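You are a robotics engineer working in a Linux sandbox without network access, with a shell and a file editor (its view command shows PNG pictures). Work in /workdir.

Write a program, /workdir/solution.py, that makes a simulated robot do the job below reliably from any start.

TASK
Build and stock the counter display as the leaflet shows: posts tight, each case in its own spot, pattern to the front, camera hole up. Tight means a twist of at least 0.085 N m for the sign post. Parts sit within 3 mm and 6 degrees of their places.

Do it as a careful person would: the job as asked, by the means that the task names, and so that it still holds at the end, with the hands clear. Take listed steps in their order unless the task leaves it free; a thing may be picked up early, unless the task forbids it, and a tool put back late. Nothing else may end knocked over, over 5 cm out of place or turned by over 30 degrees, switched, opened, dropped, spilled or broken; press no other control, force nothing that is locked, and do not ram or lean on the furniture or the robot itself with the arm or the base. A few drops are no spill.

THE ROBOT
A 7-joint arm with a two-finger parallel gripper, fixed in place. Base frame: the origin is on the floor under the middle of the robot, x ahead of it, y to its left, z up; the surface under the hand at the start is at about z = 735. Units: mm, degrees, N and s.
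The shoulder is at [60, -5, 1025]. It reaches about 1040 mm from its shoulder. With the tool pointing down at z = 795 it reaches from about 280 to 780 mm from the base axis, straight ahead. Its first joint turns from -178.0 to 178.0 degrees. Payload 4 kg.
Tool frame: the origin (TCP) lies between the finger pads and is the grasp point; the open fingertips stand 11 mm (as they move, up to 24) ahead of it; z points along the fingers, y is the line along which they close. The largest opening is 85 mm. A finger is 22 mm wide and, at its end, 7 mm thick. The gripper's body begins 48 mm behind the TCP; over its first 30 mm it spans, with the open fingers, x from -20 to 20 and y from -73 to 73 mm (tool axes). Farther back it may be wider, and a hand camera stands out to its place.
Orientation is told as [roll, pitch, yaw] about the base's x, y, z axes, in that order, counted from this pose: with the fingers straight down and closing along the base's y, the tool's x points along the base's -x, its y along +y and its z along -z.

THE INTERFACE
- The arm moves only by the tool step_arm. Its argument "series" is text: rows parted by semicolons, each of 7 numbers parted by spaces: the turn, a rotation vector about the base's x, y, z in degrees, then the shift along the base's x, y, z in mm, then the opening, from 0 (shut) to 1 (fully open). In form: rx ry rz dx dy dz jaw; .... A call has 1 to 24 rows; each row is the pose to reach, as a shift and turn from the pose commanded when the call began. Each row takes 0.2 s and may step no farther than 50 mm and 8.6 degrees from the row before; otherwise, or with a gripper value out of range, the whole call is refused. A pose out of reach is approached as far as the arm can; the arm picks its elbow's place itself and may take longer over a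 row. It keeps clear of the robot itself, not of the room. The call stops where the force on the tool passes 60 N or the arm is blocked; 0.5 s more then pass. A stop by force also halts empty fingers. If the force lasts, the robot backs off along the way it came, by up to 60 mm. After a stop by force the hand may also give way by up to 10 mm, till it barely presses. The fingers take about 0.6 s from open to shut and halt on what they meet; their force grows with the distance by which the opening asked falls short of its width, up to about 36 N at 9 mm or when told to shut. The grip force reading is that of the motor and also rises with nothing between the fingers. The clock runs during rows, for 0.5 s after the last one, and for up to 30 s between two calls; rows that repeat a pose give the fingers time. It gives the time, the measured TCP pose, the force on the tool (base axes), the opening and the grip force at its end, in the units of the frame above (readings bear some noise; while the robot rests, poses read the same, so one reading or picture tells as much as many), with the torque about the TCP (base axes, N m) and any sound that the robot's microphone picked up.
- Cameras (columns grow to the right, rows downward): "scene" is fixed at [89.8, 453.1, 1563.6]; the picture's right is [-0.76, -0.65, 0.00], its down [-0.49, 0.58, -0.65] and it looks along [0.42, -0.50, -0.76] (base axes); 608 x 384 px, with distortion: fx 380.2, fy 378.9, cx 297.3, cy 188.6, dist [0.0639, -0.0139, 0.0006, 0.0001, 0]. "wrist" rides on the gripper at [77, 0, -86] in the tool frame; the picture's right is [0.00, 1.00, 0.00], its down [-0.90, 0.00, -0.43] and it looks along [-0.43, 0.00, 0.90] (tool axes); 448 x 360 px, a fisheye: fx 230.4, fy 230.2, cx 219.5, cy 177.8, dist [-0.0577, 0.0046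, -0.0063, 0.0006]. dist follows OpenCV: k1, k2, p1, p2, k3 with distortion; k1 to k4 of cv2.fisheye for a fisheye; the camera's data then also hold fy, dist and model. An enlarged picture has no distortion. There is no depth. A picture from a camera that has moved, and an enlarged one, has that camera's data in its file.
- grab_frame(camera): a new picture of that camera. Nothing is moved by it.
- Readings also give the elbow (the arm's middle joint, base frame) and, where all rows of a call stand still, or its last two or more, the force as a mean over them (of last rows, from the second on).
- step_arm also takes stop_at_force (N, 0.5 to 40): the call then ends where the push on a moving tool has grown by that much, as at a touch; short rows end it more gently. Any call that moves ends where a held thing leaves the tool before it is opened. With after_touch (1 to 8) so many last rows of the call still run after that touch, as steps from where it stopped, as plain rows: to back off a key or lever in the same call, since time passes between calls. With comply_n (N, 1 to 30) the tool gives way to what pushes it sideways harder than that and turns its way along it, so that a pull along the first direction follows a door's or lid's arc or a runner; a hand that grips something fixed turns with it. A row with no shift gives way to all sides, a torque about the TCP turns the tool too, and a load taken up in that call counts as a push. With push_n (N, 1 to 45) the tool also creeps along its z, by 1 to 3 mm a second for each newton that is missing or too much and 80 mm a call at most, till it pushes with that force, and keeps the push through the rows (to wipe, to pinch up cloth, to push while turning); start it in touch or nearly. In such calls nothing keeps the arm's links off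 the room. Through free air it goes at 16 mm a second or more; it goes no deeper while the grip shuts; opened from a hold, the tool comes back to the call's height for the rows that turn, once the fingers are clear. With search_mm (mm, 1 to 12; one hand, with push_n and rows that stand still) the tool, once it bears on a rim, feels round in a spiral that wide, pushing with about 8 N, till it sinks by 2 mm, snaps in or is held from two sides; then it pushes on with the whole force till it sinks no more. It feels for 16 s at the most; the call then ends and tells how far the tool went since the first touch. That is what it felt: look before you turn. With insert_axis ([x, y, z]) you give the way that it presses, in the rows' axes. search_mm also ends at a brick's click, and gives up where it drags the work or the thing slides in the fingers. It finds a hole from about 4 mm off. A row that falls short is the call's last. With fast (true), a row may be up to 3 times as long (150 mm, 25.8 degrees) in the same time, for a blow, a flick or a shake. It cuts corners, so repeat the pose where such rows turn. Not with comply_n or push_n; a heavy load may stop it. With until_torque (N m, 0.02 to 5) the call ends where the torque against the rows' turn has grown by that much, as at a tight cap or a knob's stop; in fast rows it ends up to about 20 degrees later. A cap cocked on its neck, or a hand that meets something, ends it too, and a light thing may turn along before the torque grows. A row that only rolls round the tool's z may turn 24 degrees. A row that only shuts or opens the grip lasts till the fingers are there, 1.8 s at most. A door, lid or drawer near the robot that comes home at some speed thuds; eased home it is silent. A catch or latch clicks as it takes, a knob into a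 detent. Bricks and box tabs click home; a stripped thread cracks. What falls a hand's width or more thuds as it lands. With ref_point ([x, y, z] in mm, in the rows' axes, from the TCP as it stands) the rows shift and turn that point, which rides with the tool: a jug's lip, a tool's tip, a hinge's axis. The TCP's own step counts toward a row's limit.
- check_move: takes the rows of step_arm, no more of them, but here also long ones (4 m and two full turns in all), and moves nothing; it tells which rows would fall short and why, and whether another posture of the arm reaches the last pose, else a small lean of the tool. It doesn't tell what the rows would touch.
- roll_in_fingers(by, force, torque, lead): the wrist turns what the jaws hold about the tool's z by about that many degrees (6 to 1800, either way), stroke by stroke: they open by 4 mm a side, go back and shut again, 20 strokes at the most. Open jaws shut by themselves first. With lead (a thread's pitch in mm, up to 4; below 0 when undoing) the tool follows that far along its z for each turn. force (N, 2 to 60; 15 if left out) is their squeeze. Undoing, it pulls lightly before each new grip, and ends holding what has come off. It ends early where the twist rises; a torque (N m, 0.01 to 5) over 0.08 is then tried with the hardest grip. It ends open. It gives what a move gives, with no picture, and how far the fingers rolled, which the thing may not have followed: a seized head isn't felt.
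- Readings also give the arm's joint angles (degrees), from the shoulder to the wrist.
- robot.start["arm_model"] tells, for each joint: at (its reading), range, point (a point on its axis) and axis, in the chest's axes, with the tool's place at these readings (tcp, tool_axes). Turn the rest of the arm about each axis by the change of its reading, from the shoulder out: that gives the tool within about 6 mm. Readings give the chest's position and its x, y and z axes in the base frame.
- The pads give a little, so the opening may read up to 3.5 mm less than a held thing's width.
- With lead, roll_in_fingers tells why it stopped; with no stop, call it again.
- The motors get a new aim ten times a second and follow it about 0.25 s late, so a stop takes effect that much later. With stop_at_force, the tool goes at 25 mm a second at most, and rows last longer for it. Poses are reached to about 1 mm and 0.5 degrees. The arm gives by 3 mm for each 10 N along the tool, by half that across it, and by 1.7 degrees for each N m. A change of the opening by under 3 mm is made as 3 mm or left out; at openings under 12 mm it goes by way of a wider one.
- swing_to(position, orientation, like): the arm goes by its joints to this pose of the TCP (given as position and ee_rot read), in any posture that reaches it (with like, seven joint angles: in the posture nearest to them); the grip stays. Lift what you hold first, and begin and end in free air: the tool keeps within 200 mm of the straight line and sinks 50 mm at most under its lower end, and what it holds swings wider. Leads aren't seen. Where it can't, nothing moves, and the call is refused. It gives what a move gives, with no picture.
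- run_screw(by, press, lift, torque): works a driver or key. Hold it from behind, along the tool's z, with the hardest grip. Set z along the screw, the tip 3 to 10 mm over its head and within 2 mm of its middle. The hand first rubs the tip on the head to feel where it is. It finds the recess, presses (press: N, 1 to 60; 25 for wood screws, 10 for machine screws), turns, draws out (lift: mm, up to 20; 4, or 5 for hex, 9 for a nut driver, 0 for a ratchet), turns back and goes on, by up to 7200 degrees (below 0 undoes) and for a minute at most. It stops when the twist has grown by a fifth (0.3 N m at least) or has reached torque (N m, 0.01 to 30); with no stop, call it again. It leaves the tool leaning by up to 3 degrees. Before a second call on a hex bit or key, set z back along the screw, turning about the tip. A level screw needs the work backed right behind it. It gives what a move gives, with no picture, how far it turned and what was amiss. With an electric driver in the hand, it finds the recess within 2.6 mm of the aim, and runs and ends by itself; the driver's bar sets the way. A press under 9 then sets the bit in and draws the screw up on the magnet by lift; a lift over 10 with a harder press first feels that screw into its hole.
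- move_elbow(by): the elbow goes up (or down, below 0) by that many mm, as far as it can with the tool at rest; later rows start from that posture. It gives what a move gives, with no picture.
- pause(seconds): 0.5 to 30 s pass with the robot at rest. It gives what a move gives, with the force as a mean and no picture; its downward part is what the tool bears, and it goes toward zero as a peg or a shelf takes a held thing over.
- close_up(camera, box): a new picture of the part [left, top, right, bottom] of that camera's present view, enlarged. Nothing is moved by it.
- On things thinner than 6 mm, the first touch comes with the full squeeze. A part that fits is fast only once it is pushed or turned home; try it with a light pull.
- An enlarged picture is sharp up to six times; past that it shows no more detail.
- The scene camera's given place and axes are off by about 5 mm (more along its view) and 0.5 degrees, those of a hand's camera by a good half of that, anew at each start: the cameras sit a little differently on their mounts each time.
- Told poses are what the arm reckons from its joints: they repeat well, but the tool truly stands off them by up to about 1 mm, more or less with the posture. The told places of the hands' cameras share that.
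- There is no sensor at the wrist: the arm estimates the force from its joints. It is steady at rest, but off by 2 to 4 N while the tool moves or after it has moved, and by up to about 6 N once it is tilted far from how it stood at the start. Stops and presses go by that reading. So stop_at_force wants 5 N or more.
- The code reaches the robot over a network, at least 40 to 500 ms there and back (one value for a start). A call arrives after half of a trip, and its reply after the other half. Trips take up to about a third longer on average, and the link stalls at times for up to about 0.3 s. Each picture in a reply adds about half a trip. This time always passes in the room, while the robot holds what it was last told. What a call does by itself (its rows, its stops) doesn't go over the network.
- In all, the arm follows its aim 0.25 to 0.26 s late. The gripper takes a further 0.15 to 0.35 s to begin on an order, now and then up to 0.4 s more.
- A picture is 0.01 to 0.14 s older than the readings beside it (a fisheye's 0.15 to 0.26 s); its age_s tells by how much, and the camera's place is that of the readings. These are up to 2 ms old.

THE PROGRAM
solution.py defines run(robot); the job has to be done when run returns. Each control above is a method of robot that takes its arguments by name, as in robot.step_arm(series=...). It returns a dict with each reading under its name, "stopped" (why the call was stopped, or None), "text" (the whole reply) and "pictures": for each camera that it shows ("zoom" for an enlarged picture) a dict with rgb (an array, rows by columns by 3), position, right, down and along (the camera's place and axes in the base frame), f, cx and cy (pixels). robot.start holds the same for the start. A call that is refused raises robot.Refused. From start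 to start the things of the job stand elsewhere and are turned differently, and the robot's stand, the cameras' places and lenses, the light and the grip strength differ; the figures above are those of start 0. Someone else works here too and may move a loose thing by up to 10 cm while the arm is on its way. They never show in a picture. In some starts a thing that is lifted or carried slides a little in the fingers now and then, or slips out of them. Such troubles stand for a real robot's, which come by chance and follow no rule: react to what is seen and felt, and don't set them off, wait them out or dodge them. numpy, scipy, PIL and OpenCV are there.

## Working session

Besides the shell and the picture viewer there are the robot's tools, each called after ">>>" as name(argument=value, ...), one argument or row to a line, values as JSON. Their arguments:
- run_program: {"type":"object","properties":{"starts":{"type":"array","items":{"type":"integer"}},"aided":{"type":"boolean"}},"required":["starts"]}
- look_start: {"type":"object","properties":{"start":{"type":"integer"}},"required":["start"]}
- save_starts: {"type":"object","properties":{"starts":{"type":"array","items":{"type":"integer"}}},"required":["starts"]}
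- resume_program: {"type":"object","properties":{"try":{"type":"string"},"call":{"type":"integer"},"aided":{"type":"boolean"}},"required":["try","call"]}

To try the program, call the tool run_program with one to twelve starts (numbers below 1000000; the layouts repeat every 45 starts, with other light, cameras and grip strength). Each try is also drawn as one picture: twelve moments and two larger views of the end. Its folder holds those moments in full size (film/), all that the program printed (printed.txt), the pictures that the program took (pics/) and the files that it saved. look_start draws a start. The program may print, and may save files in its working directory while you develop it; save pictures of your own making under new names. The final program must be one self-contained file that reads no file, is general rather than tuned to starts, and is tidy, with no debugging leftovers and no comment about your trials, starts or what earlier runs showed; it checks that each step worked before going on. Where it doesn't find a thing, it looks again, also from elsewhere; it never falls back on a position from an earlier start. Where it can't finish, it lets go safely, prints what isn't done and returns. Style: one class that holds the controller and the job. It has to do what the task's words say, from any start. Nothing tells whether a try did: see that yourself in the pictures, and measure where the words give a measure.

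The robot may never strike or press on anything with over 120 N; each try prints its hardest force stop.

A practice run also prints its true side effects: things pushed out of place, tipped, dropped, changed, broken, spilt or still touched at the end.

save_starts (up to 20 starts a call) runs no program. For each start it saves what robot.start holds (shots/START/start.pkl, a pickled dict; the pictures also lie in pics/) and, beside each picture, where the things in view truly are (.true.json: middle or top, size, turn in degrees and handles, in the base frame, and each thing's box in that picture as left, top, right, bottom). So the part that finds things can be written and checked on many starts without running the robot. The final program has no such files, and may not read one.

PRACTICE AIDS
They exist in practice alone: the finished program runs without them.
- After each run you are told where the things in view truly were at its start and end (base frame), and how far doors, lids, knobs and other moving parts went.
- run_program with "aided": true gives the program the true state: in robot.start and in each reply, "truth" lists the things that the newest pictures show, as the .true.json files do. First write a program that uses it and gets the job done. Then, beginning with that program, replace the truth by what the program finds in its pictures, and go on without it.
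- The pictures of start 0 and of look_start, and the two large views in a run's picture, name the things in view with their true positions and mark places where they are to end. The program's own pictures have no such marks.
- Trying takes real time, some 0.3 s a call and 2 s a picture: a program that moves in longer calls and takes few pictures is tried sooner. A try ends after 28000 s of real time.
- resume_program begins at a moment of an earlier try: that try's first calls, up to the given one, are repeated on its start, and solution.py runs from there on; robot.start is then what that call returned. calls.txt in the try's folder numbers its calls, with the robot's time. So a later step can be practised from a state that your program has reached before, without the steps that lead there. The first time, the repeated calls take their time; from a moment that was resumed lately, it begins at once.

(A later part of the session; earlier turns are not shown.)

```bash
cd /workdir/dev/src; cat f_1find.py f_2plan.py
```

```text
    # ------------------------------------------------------------ finding things

    @staticmethod
    def new_part(kind, colour, place, carrier=None):
        return SimpleNamespace(kind=kind, colour=colour, shape=SHAPES[kind], pose=place, carrier=carrier, share=0.0)

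    def new_stand(self, kind, place, contents):
        """The tray or the rack, and after it the parts that stand in it."""
        stand = self.new_part(kind, 'wood', place)
        return [stand] + [self.new_part(name, colour, place @ spot_, stand) for name, colour, spot_ in contents]

    def forget(self, part):
        self.parts = [other for other in self.parts if other is not part]

    def loose(self, kind):
        return [part for part in self.parts if part.kind == kind and part.carrier is None]

    def surest(self, view, options, spread=(3, 3, 3, 0.7, 0.7, 2.5)):
        """Of several guesses, each a list of parts, the one that fits the view best, moved to fit."""
        for members in options:
            change, share = self.fit([view], members, spread)
            for part in members:
                part.pose, part.share = change @ part.pose, share
        best = max(options, key=lambda members: members[0].share, default=None)
        return best if best and best[0].share >= SURE_FIT else None

    def find_plinth(self, view, middle, reach):
        guesses = spot(view, SHAPES['plinth'].face, 'wood', self.deck, middle, reach, 3)
        best = self.surest(view, [[self.new_part('plinth', 'wood', guess @ pose(turn=turn * UP))]
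                                  for guess in guesses for turn in (0, 180)])
        return best and best[0]

    def find_tray(self, view, middle, reach):
        guesses = spot(view, SHAPES['tray'].face, 'wood', self.deck - 2, middle, reach, 2)
        best = self.surest(view, [self.new_stand('tray', guess @ pose(turn=turn * UP), TRAY)
                                  for guess in guesses if norm((guess - self.plinth.pose)[:2, 3]) > 170
                                  for turn in (0, 90, 180, 270)])
        if best:
            self.tray = best[0]
            self.parts += best
            self.shift(self.tray, levelled(self.tray.pose, self.deck - 2) @ inv(self.tray.pose))
            leaflet_stand = box((-170, 0, 0), (230, 40, 305))[None]
            self.keep_out += list(moved(self.tray.pose @ pose((0, 150, -22), (-25, 0, 0)), leaflet_stand))

    def find_rack(self, view, middle, reach):
        """Finds the rack by one of its cases, trying that case in each slot."""
        for colour in ('teal', 'green', 'blue', 'yellow', 'orange'):
            for guess in spot(view, SHAPES['case'].face, colour, MAT + 6, middle, reach, 1):
                if guess[:3, 1] @ self.plinth.pose[:3, 1] < 0:
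                    guess = guess @ pose(turn=180 * UP)
                options = [self.new_stand('rack', guess @ inv(slot), RACK) for _, _, slot in RACK]
                self.surest(view, options, (5, 5, 3, 0.4, 0.4, 2.5))
                for members in sorted(options, key=lambda members: -members[0].share):
                    if members[0].share >= SURE_FIT and self.name_cases(view, members[1:]):
                        self.rack = members[0]
                        self.parts += members
                        return

    @staticmethod
    def name_cases(view, cases):
        """Names the cases by the colours of their tops. Tells whether each colour was there."""
        top = np.array(list(product(np.linspace(-30, 30, 13), (-3, 0, 3), [148])))
        colours = sample(view.image, np.array([project(view, apply(case.pose, top)) for case in cases]))
        votes = np.array([tinted(colours, name).mean(1) for name in CASE_COLOURS])
        names, columns = linear_sum_assignment(-votes)
        for name, column in zip(CASE_COLOURS, columns):
            cases[column].colour = name
        return votes[names, columns].min() > 0.3

    @staticmethod
    def settle(part):
        """Stands a loose part level on the mat or the bench, if it is nearly so."""
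        height = part.pose[2, 3]
        level = MAT if height > (MAT + BENCH) / 2 else BENCH
        if part.kind in LOOSE and angle(part.pose[:3, 2], UP) < 1.5 and abs(height - level) < 3:
            part.pose = levelled(part.pose, np.clip(height, level - 1.8, level + 1.2), part.shape.face[2])

    def find_loose(self, view, middle, reach, kinds=LOOSE):
        """Follows the loose parts round a place, forgets those that are gone and takes note of new ones."""
        for kind in kinds:
            for part in self.loose(kind):
                if norm(part.pose[:2, 3] - middle[:2]) < reach and part is not self.held:
                    shown = len(self.outline(view, [part], np.eye(4))[0])
                    if shown > 60 and not self.measure(part, [view], SPREADS[kind], least=SURE_FIT):
                        self.forget(part)
                    self.settle(part)
        for kind in kinds:
            colour, count = LOOSE[kind]
            missing = count - sum(part.kind == kind for part in self.parts)
            guesses = spot(view, SHAPES[kind].face, colour, MAT, middle, reach, count + 3) if missing > 0 else []
            fresh = [[self.new_part(kind, colour, guess)] for guess in guesses]
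            self.surest(view, fresh, SPREADS[kind] + np.array((1, 1, 0, 0, 0, 1)))
            for part, in sorted(fresh, key=lambda members: -members[0].share):
                free = clearance(part.pose[None], part.shape.boxes, self.obstacles(self.held)[1:])[0] > -4
                if part.share >= SURE_FIT and free and missing > 0:
                    self.settle(part)
                    self.parts.append(part)
                    missing -= 1

    def calibrate(self):
        """Finds how the camera truly sits on the hand, from views of the plinth all round."""
        sights = []
        for height, roll, lean in ((270, 0, 0), (180, -95, 0), (180, 95, 0), (230, 0, 24), (230, 0, -20)):
            bearing = self.bearing(self.plinth.pose[:3, 3])
            tool = tool_pose((*(self.plinth.pose[:3, 3] + height * UP), *pose(turn=bearing * UP)[:2, 0] * lean,
                              bearing + 180 + roll))
            self.travel(tool)
            view = self.close_view(apply(self.plinth.pose, self.plinth.shape.corners))
            change, share = self.fit([view], [self.plinth], (5, 5, 5, 1.5, 1.5, 1.5))
            if share < SURE_FIT:
                return False
            points = self.outline(view, [self.plinth], change)[0][::6]
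            sights.append((view, apply(inv(change @ self.plinth.pose), points), project(view, points)))

        def misses(x):
            for view, _, _ in sights:
                view.camera = view.told @ pose(x[:3], x[3:6])
            place = self.plinth.pose @ pose(x[6:9], x[9:])
            return np.concatenate([(project(view, apply(place, points)) - pixels).ravel()
                                   for view, points, pixels in sights] + [x / (5, 5, 5, .5, .5, .5, 9, 9, 9, 2, 2, 2)])

        best = least_squares(misses, np.zeros(12))
        self.mount_error = pose(best.x[:3], best.x[3:6])
        place = self.plinth.pose @ pose(best.x[6:9], best.x[9:])
        self.deck = place[2, 3]
        self.plinth.pose = levelled(place, self.deck)
        return np.sqrt(np.mean(best.fun ** 2)) < 1.0

    def start_up(self):
        """Finds the plinth, looking round the bench if need be, and calibrates the camera on it."""
        self.raise_elbow()
        bearing = self.bearing(self.tool[:3, 3])
        for aside in (0, 0, 35, -35, 70, -70, 0):
            place = apply(pose(self.shoulder, (bearing + aside) * UP), (420, 0, SURVEY_LEVEL + 20 - self.shoulder[2]))
            self.travel(tool_pose((*place, 0, 0, bearing + aside + 180)))
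            self.plinth = self.find_plinth(self.wide_view(), place, 450)
            if self.plinth:
                self.parts = [self.plinth]
                self.travel(pose((self.plinth.pose - self.tool)[:3, 3] * (1, 1, 0)) @ self.tool)
                if self.calibrate():
                    return
                self.move(raised(self.tool, SURVEY_LEVEL - self.tool[2, 3]), 25.0)
        raise RuntimeError('the plinth was not found')

    def find_again(self, stand):
        """Looks from well above for the plinth, the tray or the rack, which someone may have moved."""
        used = []
        for _ in range(3):
            used.append(self.vantage(stand.pose[:3, 3], 420, used, SURVEY_LEVEL - 30, stand))
            self.travel(used[-1])
            view, known = self.wide_view(), stand.pose
            for reaches in ([3], [20, 6, 3], [60, 20, 6, 3]):
                for reach in reaches:
                    change, share = self.fit([view], self.family(stand), (reach, reach, 0.1, 0.01, 0.01, reach / 5))
                    self.shift(stand, change)
                if share >= 0.68:
                    return
                self.shift(stand, known @ inv(stand.pose))
        raise RuntimeError(f'the {stand.kind} was not found')

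    def complete(self):
        counts = [sum(part.kind == kind for part in self.parts) >= count for kind, (_, count) in LOOSE.items()]
        return all(counts) and self.tray is not None and self.rack is not None

    def survey(self, enough):
        """Looks over the bench, patch by patch and then from other sides, until enough is known."""
        used = {}
        for patch in [*product((300, 0, -300), [-120]), *product((-300, 0, 300), [160])] * 3:
            if enough():
                return True
            middle = apply(self.plinth.pose, (*patch, 0))
            with suppress(RuntimeError):
                tool = self.vantage(middle, 400, used.setdefault(patch, []), SURVEY_LEVEL - 30)
                used[patch].append(tool)
                if self.tray is None and self.tool[2, 3] < SURVEY_LEVEL - 40:
                    self.move(raised(self.tool, SURVEY_LEVEL - self.tool[2, 3]), 25.0)
                self.travel(tool)
                if self.tray is None or self.rack is None:
                    view = self.wide_view()
                    if self.tray is None:
                        self.find_tray(view, middle, 260)
                    if self.rack is None:
                        self.find_rack(view, middle, 260)
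                self.find_loose(self.close_view(middle + ring(200, 0), 0), middle, 220)
        return enough()

    # ------------------------------------------------------------ choosing grips

    def seat(self, step):
        """Where a step's part belongs, following the play of the parts that carry it."""
        seat = self.plinth.pose @ step.seat
        if not step.on:
            return seat
        ends = np.outer(SIDES, (SHAPES[step.kind].face[0], 0, 0))
        carriers = step.on[0], step.on[-1]
        ends = np.array([apply(inv(seat) @ on.part.pose @ inv(on.seat) @ step.seat, end)
                         for on, end in zip(carriers, ends)])
        return seat @ pose(ends.mean(0) * (1, 1, 0), np.degrees((ends[1] - ends[0])[1] / norm(ends[1] - ends[0])) * UP)

    def difficulty(self, tools, width, *but):
        """The cost of working at each tool pose and of rising from it: near things and near the arm's limits."""
        tools = np.concatenate([raised(tools, by) for by in (0, 14, 32)])
        gaps = clearance(tools, hand_boxes(width + LET_GO), self.obstacles(*but)[1:], 12.0).reshape(3, -1).min(0)
        strain = self.posture(tools)[1].reshape(3, -1).max(0)
        return 0.25 * (12 - gaps) ** 2 + 60 * np.maximum(1 - gaps, 0) + 20 * strain ** 2 + 300 * (strain > 1)

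    def best_placing(self, step, part, hold, width):
        """The cost of the best way to set a part down, and the part's poses in the seat as it enters and ends."""
        rule = HANDLING[step.kind]
        turn, cant, short = np.array(list(product(rule.turns, rule.cants, rule.shorts))).T
        tipped = pose(turn=np.outer(cant, unit(np.cross(hold[:3, 1], UP))))
        lift = short + width / 2 * np.abs(np.sin(np.radians(cant)))
        aside = tipped[:, :3, 2] * (1, 1, 0) * (rule.entry - lift[:, None]) / 2
        round_ = pose(turn=np.outer(turn, UP))
        corner = pose((np.sign(hold[0, 3]) * (part.shape.face[0] - CORNER), 0, CORNER))
        tipped = tipped @ corner @ pose(turn=(0, np.sign(hold[0, 3]) * rule.dip, 0)) @ inv(corner)
        enter = round_ @ pose((0, rule.bias, rule.entry)) @ tipped
        end = round_ @ pose(np.outer(lift, UP) - aside) @ tipped
        tools = self.seat(step) @ end @ hold
        costs = self.difficulty(tools, width, part) + 0.8 * np.abs(cant) + 0.6 * short
        if step.kind == 'post':
            costs += 0.1 * np.abs(self.posture(tools)[0][:, 6] - 40)
        best = costs.argmin()
        return costs[best], SimpleNamespace(enter=enter[best], end=end[best], round=round_[best])

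    def best_grip(self, step, part):
        """The tool pose at which to take a part, the hold that results, and the part's width between the pads."""
        rule, face, options = HANDLING[part.kind], part.shape.face, []
        for yaw, offset, lean in product(rule.yaws, rule.offsets, rule.leans):
            width = 2 * face[1 if yaw % 180 == 0 else 0]
            height = face[2] - rule.depth + 11 * abs(np.sin(np.radians(lean)))
            grasp, back = pose(height * UP, yaw * UP) @ DOWN @ pose((offset, 0, 0)), pose(-fingertip(width) * UP)
            hold = grasp @ pose(turn=(0, lean, 0)) @ back
            cants = np.array(rule.pick_cants, float)
            lifts = (width / 2 + 7) * np.abs(np.sin(np.radians(cants)))
            tools = part.pose @ grasp @ pose(np.outer(-lifts, UP), np.outer(cants, (1, 0, 0))) @ inv(grasp) @ hold
            costs = self.difficulty(tools, width + 4, part) + 3 * np.abs(cants)
            costs += 0.08 * abs(offset) - 0.04 * offset + 0.2 * abs(lean)
            costs += 0.004 * np.abs(self.posture(tools)[0][:, 6] - self.reading['joint angles'][6])
            options.append((costs.min(), tools[costs.argmin()], hold, width))
        best_cost, best = np.inf, None
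        for cost, tool, hold, width in sorted(options, key=lambda option: option[0]):
            if cost < best_cost:
                cost += self.best_placing(step, part, hold, width)[0]
                if cost < best_cost:
                    best_cost, best = cost, SimpleNamespace(tool=tool, hold=hold, width=width, cost=cost)
        return best
```

```bash
cd /workdir/dev/src; cat f_3act.py f_4job.py harness.py main_all.py; cat ../off.py ../lg.sh ../t5.py
```

```text
    # ------------------------------------------------------------ taking and setting down

    def candidates(self, step):
        """The known parts that would do for a step."""
        taken = [other.part for other in self.steps if other is not step]
        return [part for part in self.parts if part.kind == step.kind and part.colour == step.colour
                and not any(part is other for other in taken)]

    def choose(self, step):
        """The part that is easiest to take for a step; it is searched for if none is known."""
        if not self.survey(lambda: bool(self.candidates(step))):
            raise RuntimeError('the part was not found')
        own = [part for part in self.candidates(step) if part is step.part]
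        return min(own or self.candidates(step), key=lambda part: self.best_grip(step, part).cost
                   + 0.01 * norm((part.pose - self.seat(step))[:2, 3]))

    def close_up_of(self, part):
        return self.close_view(apply(part.pose, part.shape.corners), 16)

    def look_round(self, part):
        """Brings a part's stand and the loose parts near it up to date. Tells whether the part is still known."""
        view = self.wide_view()
        if part.carrier is not None and not self.measure(part.carrier, [view], *STAND_SPREADS, whole=True, least=0.55):
            raise RuntimeError(f'the {part.carrier.kind} was not seen')
        self.find_loose(view, part.pose[:3, 3], 160)
        return any(part is other for other in self.parts)

    def clear_above(self, tool, least=0.0):
        """The pose raised by at least so much, and farther if the wide open hand needs it."""
        tools = pose(np.outer(np.arange(least, 330, 10), UP)) @ tool
        return tools[np.argmax(clearance(tools, hand_boxes(FULL_OPENING), self.obstacles()) > 8)]

    def fetch(self, step):
        """Takes the part for a step and lifts it clear. A loose part is measured from two sides first."""
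        for _ in range(4):
            part = self.choose(step)
            plan, views = self.best_grip(step, part), []
            above = self.clear_above(plan.tool @ pose(-(HANDLING[part.kind].depth + 55) * UP))
            if part.carrier is None:
                sides = np.array([self.clear_above(pose(above[:3, 1] * 60 * side) @ above) for side in SIDES])
                self.travel(sides[np.argmin(sides[:, 2, 3] + 100 * self.posture(sides)[1])])
                views.append(self.close_up_of(part))
            self.travel(above)
            if not self.look_round(part):
                continue
            if self.measure(part, [self.close_up_of(part), *views], SPREADS[part.kind], least=0.7):
                self.settle(part)
                expected, plan = plan.tool, self.best_grip(step, part)
                if norm((expected - plan.tool)[:3, 3]) < 30 and norm(turn_of(plan.tool @ inv(expected))) < 20:
                    return self.take(part, plan)
            elif part.carrier is None:
                self.forget(part)
        raise RuntimeError('the part was not seen from close by')

    def take(self, part, plan):
        rule = HANDLING[part.kind]
        self.set_jaws(plan.width + 13)
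        above = raised(plan.tool, rule.depth + 6)
        self.move(raised(above, max(8.0, (self.tool - above)[2, 3] - 30)))
        self.trim(above)
        if self.sink(plan.tool, 3.0, 8) > 1.5:
            raise RuntimeError('the fingers met something')
        self.set_jaws(plan.width - rule.squeeze)
        if not plan.width - 4.5 < self.reading['grip_width'] < plan.width + 3:
            raise RuntimeError('the fingers did not close on the part')
        self.held, self.width, part.carrier = part, plan.width, None
        miss = inv(self.tool) @ part.pose @ plan.hold
        self.grip = pose(miss[:3, 3] * (1, 0, 1), turn_of(miss) * (0, 1, 0)) @ inv(plan.hold)
        self.move(raised(self.tool, 30), 3.0)

    def look_at_hand(self, step, earlier=()):
        """Measures how the part sits in the fingers and, in the same pictures, the display. Gives the close-ups.

        Earlier close-ups have the part in the same place before another background, and so tell the two apart.
        """
        part, rule = self.held, HANDLING[self.held.kind]
        part.pose = self.tool @ self.grip
        corners = apply(part.pose, part.shape.corners)
        views = [self.close_view(np.vstack([corners, apply(self.seat(step), ring(35, 0))]))]
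        if rule.dip or rule.aside:
            feet = corners[part.shape.corners[:, 2] < 1]
            views.append(self.close_view(feet[np.argsort(apply(inv(self.tool), feet)[:, 0])[-2:]]))
        for view in earlier:
            carried = self.tool @ inv(view.tool)
            view.tool, view.camera, view.hand = self.tool, carried @ view.camera, moved(carried, view.hand)
        pads = self.tool @ pose((fingertip(self.width) - rule.depth / 2) * UP)
        spreads = [(x, 0.3, z, rule.wobble, pitch, rule.wobble) for x, z, pitch in ((1, 3, 0.1), (2, 5, 3), (5, 10, 8))]
        if not self.measure(part, [*views, *earlier], *spreads, frame=pads, least=0.65):
            raise RuntimeError('the part was not seen in the hand')
        self.grip = inv(self.tool) @ part.pose
        self.look_at_display([self.wide_view(), views[0]])
        for on in step.on:
            if on.kind != 'post':
                self.measure(on.part, views, (0.5, 0.5, 0.01, 0.01, 0.01, 0.5), search=False)
        return views

    def look_at_display(self, views):
        self.shift(self.plinth, levelled(self.plinth.pose, self.deck) @ inv(self.plinth.pose))
        if not self.measure(self.plinth, views, *STAND_SPREADS, whole=True):
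            raise RuntimeError('the plinth was not seen')

    def look_at_posts(self, posts):
        """Measures the tip of the post under the camera, which is far nearer to the hand than the plinth is."""
        tips = [apply(post.pose, ring(8, SHOULDER + 10)) for post in posts]
        view = self.close_view(max(tips, key=lambda tip: apply(inv(self.tool), tip)[0, 0]))
        change, share = self.fit([view], posts, (1.5, 1.5, 0.3, 0.01, 0.01, 0.01))
        for post in posts if share >= GOOD_FIT else ():
            self.shift(post, change)

    def line_up(self, step):
        """Brings the held part to a little above its seat and measures it. Gives the placing and the close-ups."""
        rule, views = HANDLING[step.kind], []
        for _ in range(4):
            placing = self.best_placing(step, self.held, inv(self.grip), self.width)[1]
            waiting = pose((0, -rule.aside, 16)) @ placing.enter
            self.travel(self.seat(step) @ waiting @ inv(self.grip))
            views = self.look_at_hand(step)
            off = inv(self.seat(step) @ waiting) @ self.held.pose
            if np.abs(apply(off, self.held.shape.corners) - self.held.shape.corners).max() < 7:
                if rule.aside:
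                    self.look_at_posts([on.part for on in step.on])
                return placing, views
        raise RuntimeError('the part would not line up')

    def set_down(self, step):
        """Lowers the held part into its seat, a little to one side or another if it catches, and lets go."""
        for nudge in NUDGES:
            placing, views = self.line_up(step)
            enter, end = pose((*nudge, 2.5)) @ placing.enter, pose((*nudge, 0)) @ placing.end
            self.move(raised(self.seat(step) @ enter @ inv(self.grip), 1.5))
            self.look_at_hand(step, views)
            self.trim(self.seat(step) @ enter @ inv(self.grip))
            left = self.sink(self.seat(step) @ end @ inv(self.grip), 1.2, 6)
            if left < 0.6 * (placing.enter - placing.end)[2, 3]:
                break
            self.move(raised(self.seat(step) @ enter @ inv(self.grip), 2), 2.0)
        else:
            raise RuntimeError('the part did not go in')
        part = step.part = self.held
        self.let_go()
        part.pose, part.carrier = self.seat(step), self.plinth
        if step.kind != 'post':
            self.withdraw()

    def screw(self, step):
        """Lines the hand up with a post that stands on its stud, and turns the post until it is tight."""
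        middle = apply(step.part.pose, (SHOULDER - HANDLING['post'].depth + 4 + fingertip(self.width)) * UP)
        tool = tool_pose((*middle, 0, 0, self.here()[5]))
        if norm(self.tool[:3, 3] - middle) > 8:
            self.travel(raised(tool, 70))
            self.set_jaws(30)
        self.trim(tool)
        for _ in range(6):
            stop = self.command('roll_in_fingers', by=720, force=60, torque=TIGHT, lead=PITCH)
            step.turned += abs(self.reading['fingers rolled'])
            if stop and 'torque asked' not in stop:
                break
            if stop and (step.turned > 1000 or abs(self.reading['fingers rolled']) < 15):
                self.opening = self.reading['grip_width']
                return self.withdraw()
        raise RuntimeError('the post did not get tight')

    def let_go(self):
        self.held.pose = self.tool @ self.grip
        self.set_jaws(self.width + LET_GO)
        self.held = None

    def withdraw(self):
        """Rises until the hand is free, and opens it wide."""
        self.move(raised(self.tool, 22), 3.0)
        self.move(self.clear_above(self.tool, 25))
        self.set_jaws(FULL_OPENING)

    def inspect(self, step):
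        """Looks whether a step's part sits in its seat."""
        part = step.part
        self.look_at_display([self.wide_view()])
        seated = (1, 1, 0.4, SPREADS[part.kind][3] if part.kind in ('case', 'card') else 0.05, 0.05, 0.7)
        seen = self.measure(part, [self.close_up_of(part)], seated, np.multiply(SPREADS[part.kind], 1.5))
        feet = part.shape.corners[part.shape.corners[:, 2] < 1]
        off = apply(inv(self.seat(step)) @ part.pose, feet) - feet
        if step.kind == 'post':
            part.pose = self.seat(step)
        if seen and np.abs(off[:, :2]).max() < 3.8 and off[:, 2].max() < 3.5:
            return
        if step.kind != 'post':
            part.carrier = None
        raise RuntimeError('the part does not sit right')

    def straighten(self, step):
        """A case tips forward in its holder. Rocking it back sets its foot to the front wall, and it stays upright."""
        case, seat = step.part, self.seat(step)
        if apply(inv(self.plinth.pose @ step.seat) @ case.pose, case.shape.face[2] / 2 * UP)[1] > -2.2:
            return
        opening, height = 36.0, case.shape.face[2] - 10
        tools = np.array([[seat @ pose((0, face - 11, height + fingertip(opening)), yaw * UP) @ DOWN
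                           for yaw in (90, 270)] for face in (-23, 8)])
        costs = sum(self.difficulty(pair, opening, case) for pair in tools)
        costs += 0.01 * np.abs(self.posture(tools[0])[0][:, 6] - self.reading['joint angles'][6])
        free, pushed = tools[:, costs.argmin()]
        self.set_jaws(opening)
        self.travel(raised(free, 25))
        self.trim(free)
        self.move(pushed, 2.5)
        self.move(free, 2.0)
        case.pose = seat @ pose((0, -0.8, 0), (1, 0, 0))
        self.withdraw()
        self.inspect(step)

    # ------------------------------------------------------------ the whole job

    def recover(self, trouble):
        """Gets the hand free after something has gone wrong, and finds out what has moved."""
        if self.held is not None and self.reading['grip_width'] < self.width - 4.5:
            self.forget(self.held)
            self.held = None
        if self.held is None:
            self.set_jaws(self.reading['grip_width'] + LET_GO)
            self.withdraw()
        else:
            self.move(raised(self.tool, 15), 3.0)
        for stand in (self.plinth, self.tray, self.rack):
            if stand is not None and (stand.kind in trouble or stand is self.plinth and 'tight' in trouble):
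                self.find_again(stand)

    def install(self, step):
        """Does one step of the leaflet, starting over where it goes wrong. Tells whether it is done."""
        for _ in range(4):
            try:
                if step.part is None or step.part.carrier is not self.plinth:
                    if self.held is None:
                        self.fetch(step)
                    self.set_down(step)
                if step.kind == 'post':
                    self.screw(step)
                self.inspect(step)
                if step.kind == 'case':
                    self.straighten(step)
                return True
            except RuntimeError as trouble:
                print(f'{step.kind}: {trouble}')
                with suppress(RuntimeError):
                    self.recover(str(trouble))
        return False


# ================================================================ development harness
import os, pickle, time, json, traceback
np.set_printoptions(precision=2, suppress=True, linewidth=200)


class Counted:
    def __init__(self, robot, n=0):
        self._r, self.n, self.start, self.Refused = robot, n, robot.start, robot.Refused
        self.truth = robot.start.get('truth')

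    def __getattr__(self, name):
        def call(**k):
            self.n += 1
            try: r = getattr(self._r, name)(**k)
            except self.Refused as e:
                self.n -= 1; print('   refused', name, e, {a: b for a, b in k.items() if a != 'series'}); raise
            with open('moves.txt', 'a') as f: say(self.n, name, r.get('clock'), r.get('position'), r.get('ee_rot'), r.get('contact_force'), r.get('grip_width'), r.get('joint angles'), (k.get('series') or '').split(';')[-1], len((k.get('series') or '').split(';')), file=f)
            if name == 'roll_in_fingers': print('   [%d] rolled' % self.n, r.get('fingers rolled'), r.get('grip_force'))
            if r.get('truth'): self.truth = r['truth']
            if r.get('stopped'): print('   [%d] %s stopped: %s' % (self.n, name, r['stopped']), r.get('position'), r.get('contact_force'))
            if 'left the' in (r.get('stopped') or ''): NOTES.append('[%d] LEFT' % self.n)
            if 'sound' in r.get('text', ''): print('   [%d]' % self.n, [l for l in r['text'].split('\n') if 'sound' in l])
            return r
        return call


def six(T):
    return np.r_[T[:3, 3], turn_of(T)]


def overlay(self, view, members, change, name):
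    im = cv2.resize(np.clip(view.image, 0, 255).astype(np.uint8)[:, :, ::-1], None, fx=2, fy=2, interpolation=cv2.INTER_CUBIC)
    P, T, _, _ = self.outline(view, members, change)
    if len(P) > 3:
        off, _, trust, gates = nearest_edges(view, P, T, 0.5, None)
        for u, ok in zip(project(view, P), (trust > 0) & (np.abs(off) < 0.8 * gates)):
            cv2.circle(im, tuple(int(round(((a + .5) * 2 - .5) * 16)) for a in u), 14, (0, 255, 0) if ok else (0, 0, 255), -1, cv2.LINE_AA, 4)
    os.makedirs('ov', exist_ok=True)
    cv2.imwrite('ov/' + name + '.jpg', im)


class Dev(DisplayBuilder):
    draw = True
    nfit = 0

    def fit(self, views, members, spread, frame=None, search=True):
        f = members[0].pose if frame is None else frame
        change, share = super().fit(views, members, spread, frame, search)
        self.nfit += 1
        n = getattr(self.robot, 'n', 0)
        print('   [%d] fit#%d %s%s %.2f/%.2f d=%s -> %s' % (n, self.nfit, members[0].kind, '+' * (len(members) > 1), share, getattr(self, 'plain', 0), six(inv(f) @ change @ f), six(change @ members[0].pose)))
        if self.draw:
            os.makedirs('fits', exist_ok=True)
            index = lambda q: next((i for i, p in enumerate(self.parts) if p is q), None)
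            strip = lambda p: dict(kind=p.kind, colour=p.colour, pose=p.pose.copy())
            pickle.dump(dict(parts=[strip(p) for p in self.parts if not any(p is m for m in members)], members=[strip(m) for m in members], keep_out=self.keep_out, spread=spread, frame=f, search=search, change=change, share=share, held=members[0] is self.held,
                             views=[{a: b for a, b in v.__dict__.items() if a not in ('image', 'maps')} for v in views]), open('fits/%03d_%d_%s.pkl' % (n, self.nfit, members[0].kind), 'wb'))
            for k, v in enumerate(views): overlay(self, v, members, change, '%03d_%d_%s%d' % (n, self.nfit, members[0].kind, k))
        return change, share

    def as_view(self, picture):
        v = super().as_view(picture); v.call = getattr(self.robot, 'n', 0)
        return v

    def look_at_hand(self, step, earlier=()):
        before = self.grip
        views = super().look_at_hand(step, earlier)
        d = six(self.grip @ inv(before)); d[:3] = (inv(before) @ np.r_[0, 0, 0, 1] - inv(self.grip) @ np.r_[0, 0, 0, 1])[:3]
        if norm(d[:3]) > 3 or norm(d[3:]) > 3: note(self, 'slid %s' % d.round(1))
        return views

    def take(self, part, plan):
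        print('  take', part.kind, part.colour, 'hold', coordinates(plan.hold, 0), 'cost %.1f' % plan.cost, 'tool', coordinates(plan.tool, 0), 'j', self.posture(plan.tool))
        super().take(part, plan)
        print('  taken width', self.reading['grip_width'], 'force', self.reading['contact_force'], self.reading['joint angles'])

    def line_up(self, step):
        p, views = super().line_up(step)
        print('  lined up', step.kind, 'end', six(p.end), 'grip', coordinates(inv(self.grip), 0), self.reading['joint angles'])
        return p, views

    def inspect(self, step):
        try: super().inspect(step)
        finally: print('  inspected', step.kind, six(inv(self.seat(step)) @ step.part.pose), 'on plinth', six(inv(self.plinth.pose) @ step.part.pose))

    def sink(self, goal, pace, force):
        left = super().sink(goal, pace, force)
        if left > 3 + 5.5 * (self.held is not None and self.held.kind == 'post'): note(self, 'caught %.0f' % left)
        print('  sank, left %.1f' % left, 'F', self.reading['contact_force'])
        return left

    def let_go(self):
        print('  let go at', six(inv(self.plinth.pose) @ self.tool @ self.grip), 'F', self.reading['contact_force'])
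        super().let_go()

    def save(self):
        d = {k: v for k, v in self.__dict__.items() if k != 'robot'}
        d['reading'] = {k: v for k, v in d['reading'].items() if k != 'pictures'}
        os.makedirs('st', exist_ok=True)
        pickle.dump(d, open('st/%d.pkl' % self.robot.n, 'wb'))
        print('== saved at call', self.robot.n, 'clock', self.reading['clock'], 'real %.0f' % (time.time() - T0), flush=True)

    @classmethod
    def restore(cls, robot, path):
        self = cls.__new__(cls)
        self.__dict__.update(pickle.load(open(path, 'rb')))
        self.robot = robot
        for p in self.parts: p.shape = SHAPES[p.kind]
        for old, new in zip(self.steps, leaflet()): old.seat = new.seat; old.turned = getattr(old, 'turned', 0)
        return self


NOTES = []


def note(b, text):
    NOTES.append('[%d] %s' % (b.robot.n, text)); print('  NOTE', text)


T0 = time.time()
import builtins
say = builtins.print


def print(*a, **k):
    with open('log.txt', 'a') as f: say(*a, file=f)
    if len(a) == 1 and isinstance(a[0], str) and a[0].split(':')[0] in HANDLING: NOTES.append(a[0][:70])
def run(robot):
    b = Dev(Counted(robot)); b.draw = False
    b.start_up(); print('mount', six(b.mount_error), 'plinth', six(b.plinth.pose))
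    ok = b.survey(b.complete); b.save(); b.draw = True
    P = inv(b.plinth.pose)
    print(ok, b.robot.n, ' '.join('%s%s(%d,%d,%d|%.2f)' % (p.kind[:3], (p.colour or ' ')[0] * (p.kind == 'case'), *(P @ p.pose)[:3, 3], p.share) for p in b.parts))
    bad = []
    for k, step in enumerate(b.steps):
        print('=== step', k, step.kind, step.colour)
        if any(on.part is None for on in step.on): bad.append(k); continue
        try:
            if not b.install(step): bad.append(k)
        except Exception as e:
            say('step', k, step.kind, 'crashed at call', b.robot.n, repr(e)); print(traceback.format_exc()); b.save(); return
        b.save()
        if NOTES: say(k, step.kind, *NOTES); NOTES.clear()
        if b.held is not None: say('still holding at step', k); break
    say('not done:', bad)
import sys, json, glob, pickle, os
sys.path.insert(0, '/workdir/dev')
import lib
from lib import *
import builtins
print = builtins.print
lib.print = builtins.print
class NoRobot:
    n = 0
def load(path):
    b = Dev.restore(NoRobot(), path); b.draw = False
    return b
def pic(path):
    d = json.load(open(path.replace('.png', '.json')))
    d['rgb'] = cv2.imread(path)[:, :, ::-1]
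    return d
def view_of(b, path, width=85.0, wide=None):
    d = pic(path)
    v = b.as_view(d)
    if wide: tool = b.as_view(pic(wide)).told @ inv(b.mount)
    else: tool = v.told @ inv(b.mount)
    v.tool = tool
    v.hand = moved(tool, hand_boxes(width))
    return v
def draw(b, v, members, change=np.eye(4), scale=2):
    im = cv2.resize(np.clip(v.image, 0, 255).astype(np.uint8)[:, :, ::-1], None, fx=scale, fy=scale, interpolation=cv2.INTER_CUBIC)
    P, T, _, _ = b.outline(v, members, change)
    off, _, trust, gates = nearest_edges(v, P, T, 0.5, None)
    for u, ok in zip(project(v, P), (trust > 0) & (np.abs(off) < 0.8 * gates)):
        cv2.circle(im, tuple(int(round(((a + .5) * scale - .5) * 16)) for a in u), 14, (0, 255, 0) if ok else (0, 0, 255), -1, cv2.LINE_AA, 4)
    return im
def pic_of(run, call):
    d = '/workdir/runs/' + run
    looks = [int(l.split()[0]) for l in open(d + '/calls.txt') if 'close_up' in l or 'grab_frame' in l]
    files = sorted((f for f in glob.glob(d + '/pics/*.png') if not os.path.basename(f).startswith('000')), key=lambda f: int(os.path.basename(f).split('_')[0]))
    return files[looks.index(call)]
def quiet():
    lib.print = lambda *a, **k: None
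def load_fit(path):
    """-> builder, views, members, record"""
    d = pickle.load(open(path, 'rb')); run = path.split('/')[-3]
    b = DisplayBuilder.__new__(DisplayBuilder); b.keep_out = d['keep_out']
    members = [b.new_part(p['kind'], p['colour'], p['pose']) for p in d['members']]
    b.parts = [b.new_part(p['kind'], p['colour'], p['pose']) for p in d['parts']] + members
    views = []
    for v in d['views']:
        v = SimpleNamespace(**v, maps={})
        v.image = cv2.GaussianBlur(np.asarray(cv2.imread(pic_of(run, v.call))[:, :, ::-1], np.float32), (0, 0), 0.7); views.append(v)
    return b, views, members, d
def last_state(run, upto=1e9):
    fs = [f for f in glob.glob(f'/workdir/runs/{run}/st/*.pkl') if int(os.path.basename(f)[:-4]) <= upto]
    return load(max(fs, key=lambda f: int(os.path.basename(f)[:-4])))
#!/bin/sh
# usage: lg.sh run [grep -v pattern]
sed 's/np.float64//; s/; the commanded pose.*got//; s/the force on the tool changed by as much as was asked/FORCE/; s/  */ /g; s/ j (array.*//' /workdir/runs/$1/log.txt | cut -c1-190 | grep -v "^ File\|^ [a-z~^]*[.(=]\|^ *~\|^Traceback\|saved at\|^$" | grep -v "${2:-XXXX}"
from off import *
run = sys.argv[1]
fs = [pic_of(run, int(c)) for c in sys.argv[2:]]
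print(' '.join(fs))
```

```bash
cd /workdir/dev; ./lg.sh 028_start1 | tail -60; ls /workdir/runs/028_start1/ov | tail -20; cat /workdir/tmp/mont.py
```

```text
 [25] fit#54 holder 0.42/0.41 d=[8.26 0.31 2.84 0.36 2.56 2.3 ] -> [237.29 573.49 743.84 -2.32 2.03 116.02]
 [25] fit#55 holder 0.60/0.56 d=[-0.66 6.97 2.19 -0.34 -1.19 -0.55] -> [153.45 449.67 743.19 0.14 -1.26 44.13]
 [25] fit#56 holder 0.93/0.93 d=[ 2.85 2.88 0.76 -0.1 0.64 -4.29] -> [ 91.43 424.73 741.76 -0.77 0.22 125.71]
 [25] fit#57 holder 0.55/0.51 d=[-0.92 6.28 3.84 -0.23 -0.72 -0.35] -> [188.95 483.81 744.84 0.07 -0.77 44.33]
 [25] fit#58 holder 0.56/0.50 d=[ 5.63 7.06 1.58 -0.23 1.37 0.39] -> [206.92 502.68 742.58 -0.75 1.21 45.07]
 [25] fit#59 holder 0.45/0.46 d=[ 1.13 6.2 4.24 -0.29 1.61 0.44] -> [170.19 465.15 745.24 -0.9 1.42 45.12]
 [25] fit#60 holder 0.57/0.57 d=[ 7.69 3. 2.3 -1.24 0.74 6.09] -> [125.04 469.03 743.3 -1.56 -0.84 123.9 ]
 [25] fit#61 holder 0.57/0.52 d=[-2.16 7.04 1.49 -0.29 -1.17 -0.59] -> [220.58 516.18 742.49 0.18 -1.22 44.1 ]
 [27] fit#62 rack+ 0.65/0.71 d=[-0.52 0.81 -0.72 0.13 -0.07 1.03] -> [179.16 717.25 761.28 0.1 -0.12 -45.03]
 [27] fit#63 rack+ 0.64/0.67 d=[ 0.02 -0.04 1.2 0.05 -0. 0.96] -> [142.91 681.58 763.2 0.04 -0.02 -45.1 ]
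 [27] fit#64 rack+ 0.80/0.81 d=[0.59 1.08 0.1 0.4 0.16 0.74] -> [108.11 647.25 762.1 0.44 -0.01 -45.32]
 [27] fit#65 rack+ 0.88/0.87 d=[ 1.05 1.52 -0.54 0.6 0.15 0.55] -> [ 72.75 612.53 761.46 0.63 -0.1 -45.51]
 [27] fit#66 rack+ 0.79/0.80 d=[ 1.78 1.57 -1.41 0.62 0.04 0.41] -> [ 37.28 577.35 760.59 0.6 -0.21 -45.65]
 [27] fit#67 rack+ 0.68/0.67 d=[ 2.2 1.76 -1.58 0.67 0.01 0.22] -> [ 1.71 542.48 760.42 0.63 -0.26 -45.84]
 [28] fit#68 holder 0.96/0.97 d=[ 0.75 0.29 -0.72 -0.33 -0.27 -0.29] -> [ 90.55 425.38 741.03 0.11 -0.52 125.42]
 [28] fit#69 holder 0.95/0.96 d=[-1.32 -2.31 -0.6 0.4 -0.66 0.69] -> [223.64 570.53 740.4 0.97 0.14 134.75]
 [28] fit#70 holder 0.97/0.98 d=[-2.15 0.08 -0.63 0.12 -0.66 0.39] -> [152.44 500.47 740.37 0.84 -0.18 134.45]
 [28] fit#71 holder 0.99/0.99 d=[-1.04 1.26 -0.8 -1.68 -0.88 0.24] -> [117.37 465.99 740.2 0.2 -2.4 134.29]
 [28] fit#72 holder 0.96/0.96 d=[-0.76 2.32 0.63 -0.33 -0.2 -0.52] -> [ 90.58 425.49 741.63 0.04 -0.47 125.42]
 [28] fit#73 holder 0.99/0.99 d=[-1.68 0.11 -0.39 1.11 -0.72 0.66] -> [187.66 535.21 740.61 1.39 0.94 134.71]
 [28] fit#74 holder 0.87/0.92 d=[13.58 1.96 -4.1 0.78 1.42 0.55] -> [155.83 496.42 736.9 -1.27 1.62 134.6 ]
 [28] fit#75 holder 0.96/0.97 d=[14.6 -2.57 -2. 0.44 -0.01 0.56] -> [224.23 570.3 739. 0.23 0.51 134.62]
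 [28] fit#76 holder 0.92/0.95 d=[13.94 0.03 -3.95 -1.49 1.95 0.32] -> [192.54 532.45 737.05 -3.03 -0.77 134.36]
 [28] fit#77 holder 0.97/0.97 d=[-18.26 1.38 1.39 0.24 -1.58 -3.62] -> [151.82 501.05 742.39 1.98 -0.43 134.49]
 [30] fit#78 holder 0.99/1.00 d=[-0.12 0.66 -1.64 -0.06 0.24 -0.06] -> [187.86 534.77 738.97 -0.31 0.04 134.65]
 [30] fit#79 holder 0.98/0.99 d=[ 0.19 0.85 -1.01 -0.45 0.17 0.01] -> [223.64 569.98 738.19 -0.42 -0.45 134.63]
 [30] fit#80 holder 0.98/0.99 d=[-1.14 3.44 -2.13 -0.43 -0.01 0.53] -> [223.66 570.14 738.87 -0.21 -0.5 134.59]
 [30] fit#81 holder 0.99/1.00 d=[-1.57 4.12 -1.62 -0.08 0.05 0.53] -> [187.9 534.93 739.38 -0.1 -0.07 134.59]
 [30] fit#82 holder 1.00/1.00 d=[-0.76 0.52 -0.59 -0.02 -0.97 0.37] -> [289.43 638.31 740.41 0.64 -0.84 77.56]
 [30] fit#83 holder 0.78/0.82 d=[ 7.25 3.21 -1.39 -0.39 0.92 0.65] -> [233.64 560.16 739.61 -1.27 0. 134.71]
 [30] fit#84 holder 0.98/0.98 d=[-17.16 3.36 -1.68 -0.42 -1.21 0.29] -> [223.39 570.54 739.32 1.21 -1.09 134.35]
 [30] fit#85 holder 0.99/0.99 d=[-16.25 2.43 -0.93 -0.04 -0.8 0.27] -> [187.81 535.29 740.07 0.92 -0.44 134.33]
 [30] fit#86 holder 0.51/0.48 d=[ 1.39 4.35 1.07 -0.37 0.97 2.37] -> [167.03 514.33 742.07 -1.46 -0.25 160.8 ]
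 [30] fit#87 holder 0.99/0.99 d=[15.17 3.77 -2.23 0.01 1.74 -3.05] -> [188.22 534.33 738.77 -2.07 0.8 135.06]
 [30] fit#88 holder 0.50/0.46 d=[ 0.29 -0.43 0.92 1.16 -0.73 6.54] -> [206.69 555.95 741.92 1.33 1.53 169.03]
True 30 pli(0,0,0|0.95) tra(294,11,-2|0.91) pos(214,71,-1|0.91) pos(274,71,-2|0.91) sig(354,11,-1|0.91) car(239,-63,-12|0.91) car(239,-13,-12|0.91) ris(237,-199,-17|0.97) ris(331,-129,-16|0.
=== step 0 post None
 [32] fit#89 tray+ 0.85/0.84 d=[-0.96 -1.33 -0.29 0. 0.01 -0.03] -> [584.23 176.06 755.93 0.01 0.01 -45.57]
 [33] fit#90 post 0.81/0.82 d=[ 0.78 -0.94 0.08 0.01 0.15 0. ] -> [570.95 273.97 756.03 0.08 0.14 -45.57]
 [35] fit#91 tray+ 0.82/0.81 d=[-0.03 -0.59 -0.4 -0.02 0. 0.05] -> [583.78 175.66 755.53 -0.01 0.02 -45.52]
 [36] fit#92 post 0.89/0.91 d=[ 0.57 0.64 0.07 -0.07 -0.08 0. ] -> [571.28 273.6 755.69 -0.04 0.11 -45.52]
 take post None hold [ 0. 0. 223.49 0. -0. -30. ] cost 0.9 tool [571.71 273.6 979.17 -0. 0.11 -75.52]
 sank, left -0.1 F [0.7, -0.6, 0.2]
 taken width 13.9 force [0.5, -0.8, -2.1] [28.0, 39.8, -0.4, 55.6, 0.5, 84.9, 76.2]
 [45] fit#93 post 0.50/0.48 d=[ 1.26 0.01 9.48 -0.11 -0. 0. ] -> [360.61 489.3 778.3 -0.04 0.09 -45.5 ]
 [45] fit#94 post 0.52/0.49 d=[ 4.13 -0.11 16.44 -0.11 -1.05 0. ] -> [360.77 488.16 771.37 -0.89 -0.56 -45.5 ]
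 [45] fit#95 post 0.57/0.53 d=[ 9.44 -0.06 8.54 -0.09 -2.02 0. ] -> [360.35 489.78 779.35 -1.7 -1.15 -45.49]
post: the part was not seen in the hand
 [48] fit#96 post 0.44/0.40 d=[ 1.33 -0.02 10.64 -0.11 0. 0. ] -> [360.96 489.87 777.74 -0.03 0.09 -45.5 ]
 [48] fit#97 post 0.48/0.43 d=[ 3.3 -0.02 14.58 -0.12 -0.78 0. ] -> [361.22 488.91 773.81 -0.66 -0.4 -45.5 ]
 [48] fit#98 post 0.45/0.41 d=[ 4.06 -0.04 13.78 -0.11 -0.93 0. ] -> [361.15 489.08 774.63 -0.79 -0.49 -45.5 ]
post: the part was not seen in the hand
 [51] fit#99 post 0.44/0.40 d=[ 1.28 -0.04 9.09 -0.16 0. 0. ] -> [362.11 489.41 779.59 0.09 -0.4 -45. ]
 [51] fit#100 post 0.45/0.41 d=[ 3.21 -0.12 14.26 -0.08 -0.62 -0. ] -> [361.9 488.87 774.43 -0.47 -0.73 -45. ]
 [51] fit#101 post 0.48/0.45 d=[ 8.05 -0.04 11.47 -0.09 -0.74 -0. ] -> [360.83 493.15 777.19 -0.56 -0.8 -45. ]
post: the part was not seen in the hand
 [54] fit#102 post 0.38/0.37 d=[ 1.22 -0.05 10.43 -0.04 -0.01 0. ] -> [361.3 490.95 777.56 0.31 0.31 -45.5 ]
 [54] fit#103 post 0.41/0.39 d=[ 3.4 -0.11 14.02 -0.19 -1.18 0. ] -> [362.34 488.87 774. -0.56 -0.54 -45.5 ]
 [54] fit#104 post 0.48/0.47 d=[ 7.61 -0.07 11.11 -0.08 -2.03 0. ] -> [361.76 489.75 776.99 -1.32 -0.98 -45.5 ]
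post: the part was not seen in the hand
032_89_tray0.jpg
033_90_post0.jpg
035_91_tray0.jpg
036_92_post0.jpg
045_93_post0.jpg
045_94_post0.jpg
045_95_post0.jpg
048_96_post0.jpg
048_97_post0.jpg
048_98_post0.jpg
051_100_post0.jpg
051_101_post0.jpg
051_99_post0.jpg
054_102_post0.jpg
054_103_post0.jpg
054_104_post0.jpg
import sys,cv2,numpy as np
def mont(files,out,cols=3,scale=1.0):
    ims=[cv2.imread(f) for f in files]
    h=max(i.shape[0] for i in ims);w=max(i.shape[1] for i in ims)
    rows=(len(ims)+cols-1)//cols
    M=np.zeros((rows*h,cols*w,3),np.uint8)
    for k,i in enumerate(ims):
        i=i.copy()
        cv2.putText(i,files[k][-32:],(4,14),0,0.45,(0,255,255),1)
        M[k//cols*h:k//cols*h+i.shape[0],k%cols*w:k%cols*w+i.shape[1]]=i
    if scale!=1: M=cv2.resize(M,None,fx=scale,fy=scale,interpolation=cv2.INTER_AREA if scale<1 else cv2.INTER_CUBIC)
    cv2.imwrite(out,M)
if __name__=='__main__':
    mont(sys.argv[4:],sys.argv[1],int(sys.argv[2]),float(sys.argv[3]))
```

```bash
cd /workdir/dev; python ../tmp/mont.py /workdir/tmp/m.png 2 0.7 /workdir/runs/028_start1/ov/045_93_post0.jpg /workdir/runs/028_start1/ov/036_92_post0.jpg; python t5.py 028_start1 45; sed -n 36,46p /workdir/runs/028_start1/moves.txt | cut -c1-200; ls /workdir/runs/028_start3/ov | grep post | head
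```

```text
/workdir/runs/028_start1/pics/061_zoom.png
36 close_up None None None None None None  1
37 step_arm 82.9 [571.8, 273.9, 1070.3] [0.1, 0.1, -76.0] [0.9, 1.0, -0.5] 27.6 [27.5, 39.4, -1.1, 45.2, 0.6, 95.3, 75.7] 0.000 0.000 0.000 0.000 0.000 0.000 0.318 2
38 step_arm 84.8 [571.4, 273.2, 1040.4] [0.1, 0.1, -75.5] [0.2, 0.3, -0.1] 27.1 [27.3, 39.1, -1.5, 51.3, 0.9, 89.6, 76.1] -0.121 0.184 0.481 -0.090 -0.296 -30.000 0.318 6
39 step_arm 86.3 [571.7, 273.5, 1028.9] [-0.2, -0.3, -75.5] [-0.9, 0.0, -0.5] 27.1 [27.5, 39.5, -1.5, 52.6, 1.2, 88.2, 75.8] -0.122 0.183 -0.019 0.310 0.404 -11.225 0.318 4
40 step_arm 88.6 [571.7, 273.6, 1021.4] [-0.2, -0.3, -75.5] [-0.4, -0.1, 0.1] 27.1 [27.5, 39.6, -1.6, 53.8, 1.3, 86.9, 75.8] 0.000 0.000 0.000 0.010 0.104 -7.725 0.318 8
41 step_arm 92.5 [572.1, 274.2, 979.1] [-0.2, -0.3, -75.5] [0.7, -0.6, 0.2] 27.1 [27.3, 40.5, -1.9, 59.8, 1.5, 80.0, 75.5] 0.000 0.000 0.000 0.010 0.004 -42.225 0.318 16
42 step_arm 94.1 [572.1, 274.2, 979.4] [-0.2, -0.3, -75.5] [0.6, -0.6, 0.6] 13.9 [27.3, 40.5, -1.9, 59.8, 1.5, 80.0, 75.5] 0.000 0.000 0.000 0.000 0.000 0.000 0.024 2
43 step_arm 97.4 [571.9, 274.1, 1009.8] [-0.2, -0.3, -75.5] [0.5, -0.8, -2.1] 13.9 [28.0, 39.8, -0.4, 55.6, 0.5, 84.9, 76.2] -0.000 -0.000 0.000 0.000 0.000 30.000 0.024 13
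44 step_arm 101.9 [361.2, 488.6, 1011.5] [-0.2, -0.3, -75.5] [1.2, -0.2, -0.4] 13.9 [56.7, 38.8, -3.4, 57.1, 2.2, 84.5, 44.9] 0.023 -0.201 0.080 -210.356 214.846 2.136 0.024 19
45 close_up None None None None None None  1
46 step_arm 104.7 [361.3, 488.4, 1026.4] [-0.2, -0.3, -75.5] [-0.1, 0.3, -1.4] 13.9 [56.7, 38.6, -3.5, 54.8, 2.3, 87.0, 45.0] -0.000 -0.000 0.000 0.000 0.000 15.000 0.024 8
033_100_post0.jpg
043_101_post0.jpg
046_103_post0.jpg
046_103_post1.jpg
062_106_post0.jpg
067_108_post0.jpg
078_109_post0.jpg
081_111_post0.jpg
081_111_post1.jpg
102_114_post0.jpg
```

View /workdir/tmp/m.png

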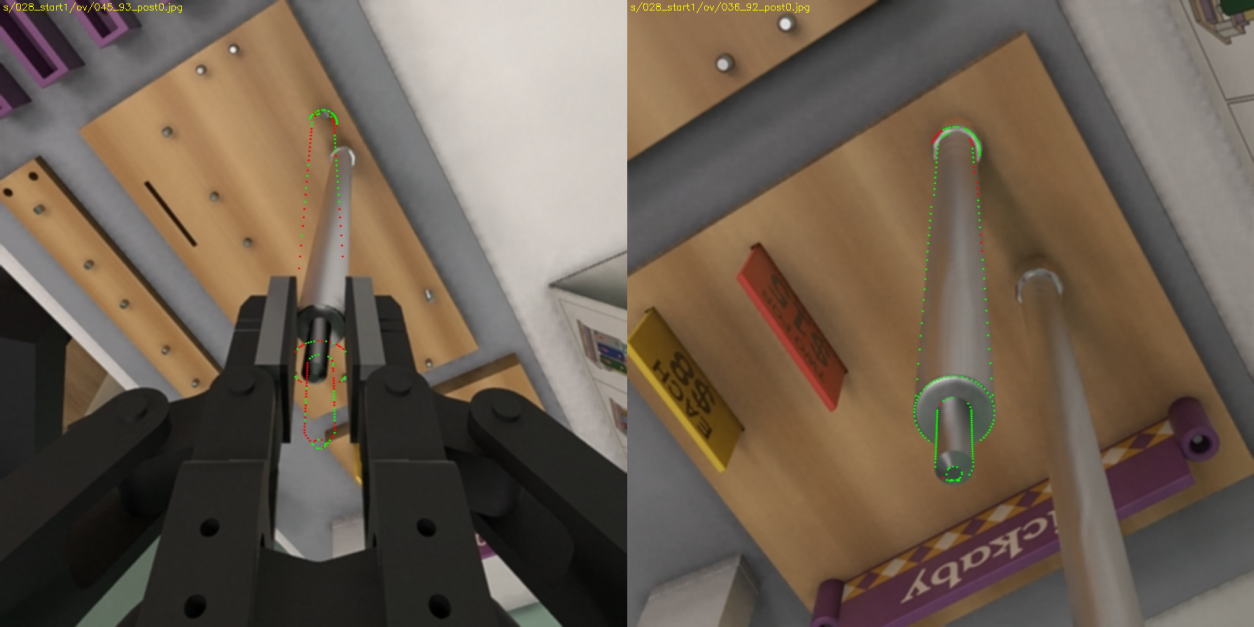

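```bash
cd /workdir/runs/028_start1; ls . film; cat printed.txt | head -30; cd /workdir/dev; python ../tmp/mont.py /workdir/tmp/m.png 3 0.9 $(python t5.py 028_start1 45 48 54)
```

```text
.:
calls.txt
film
film.png
fits
log.txt
moves.txt
ov
pics
printed.txt
solution.py
st

film:
00_0s.png
01_13s.png
02_18s.png
03_33s.png
04_44s.png
05_57s.png
06_66s.png
07_77s.png
08_89s.png
09_102s.png
10_109s.png
11_117s.png
0 post post: the part was not seen in the hand post: the part was not seen in the hand post: the part was not seen in the hand post: the part was not seen in the hand
still holding at step 0
not done: [0]
```

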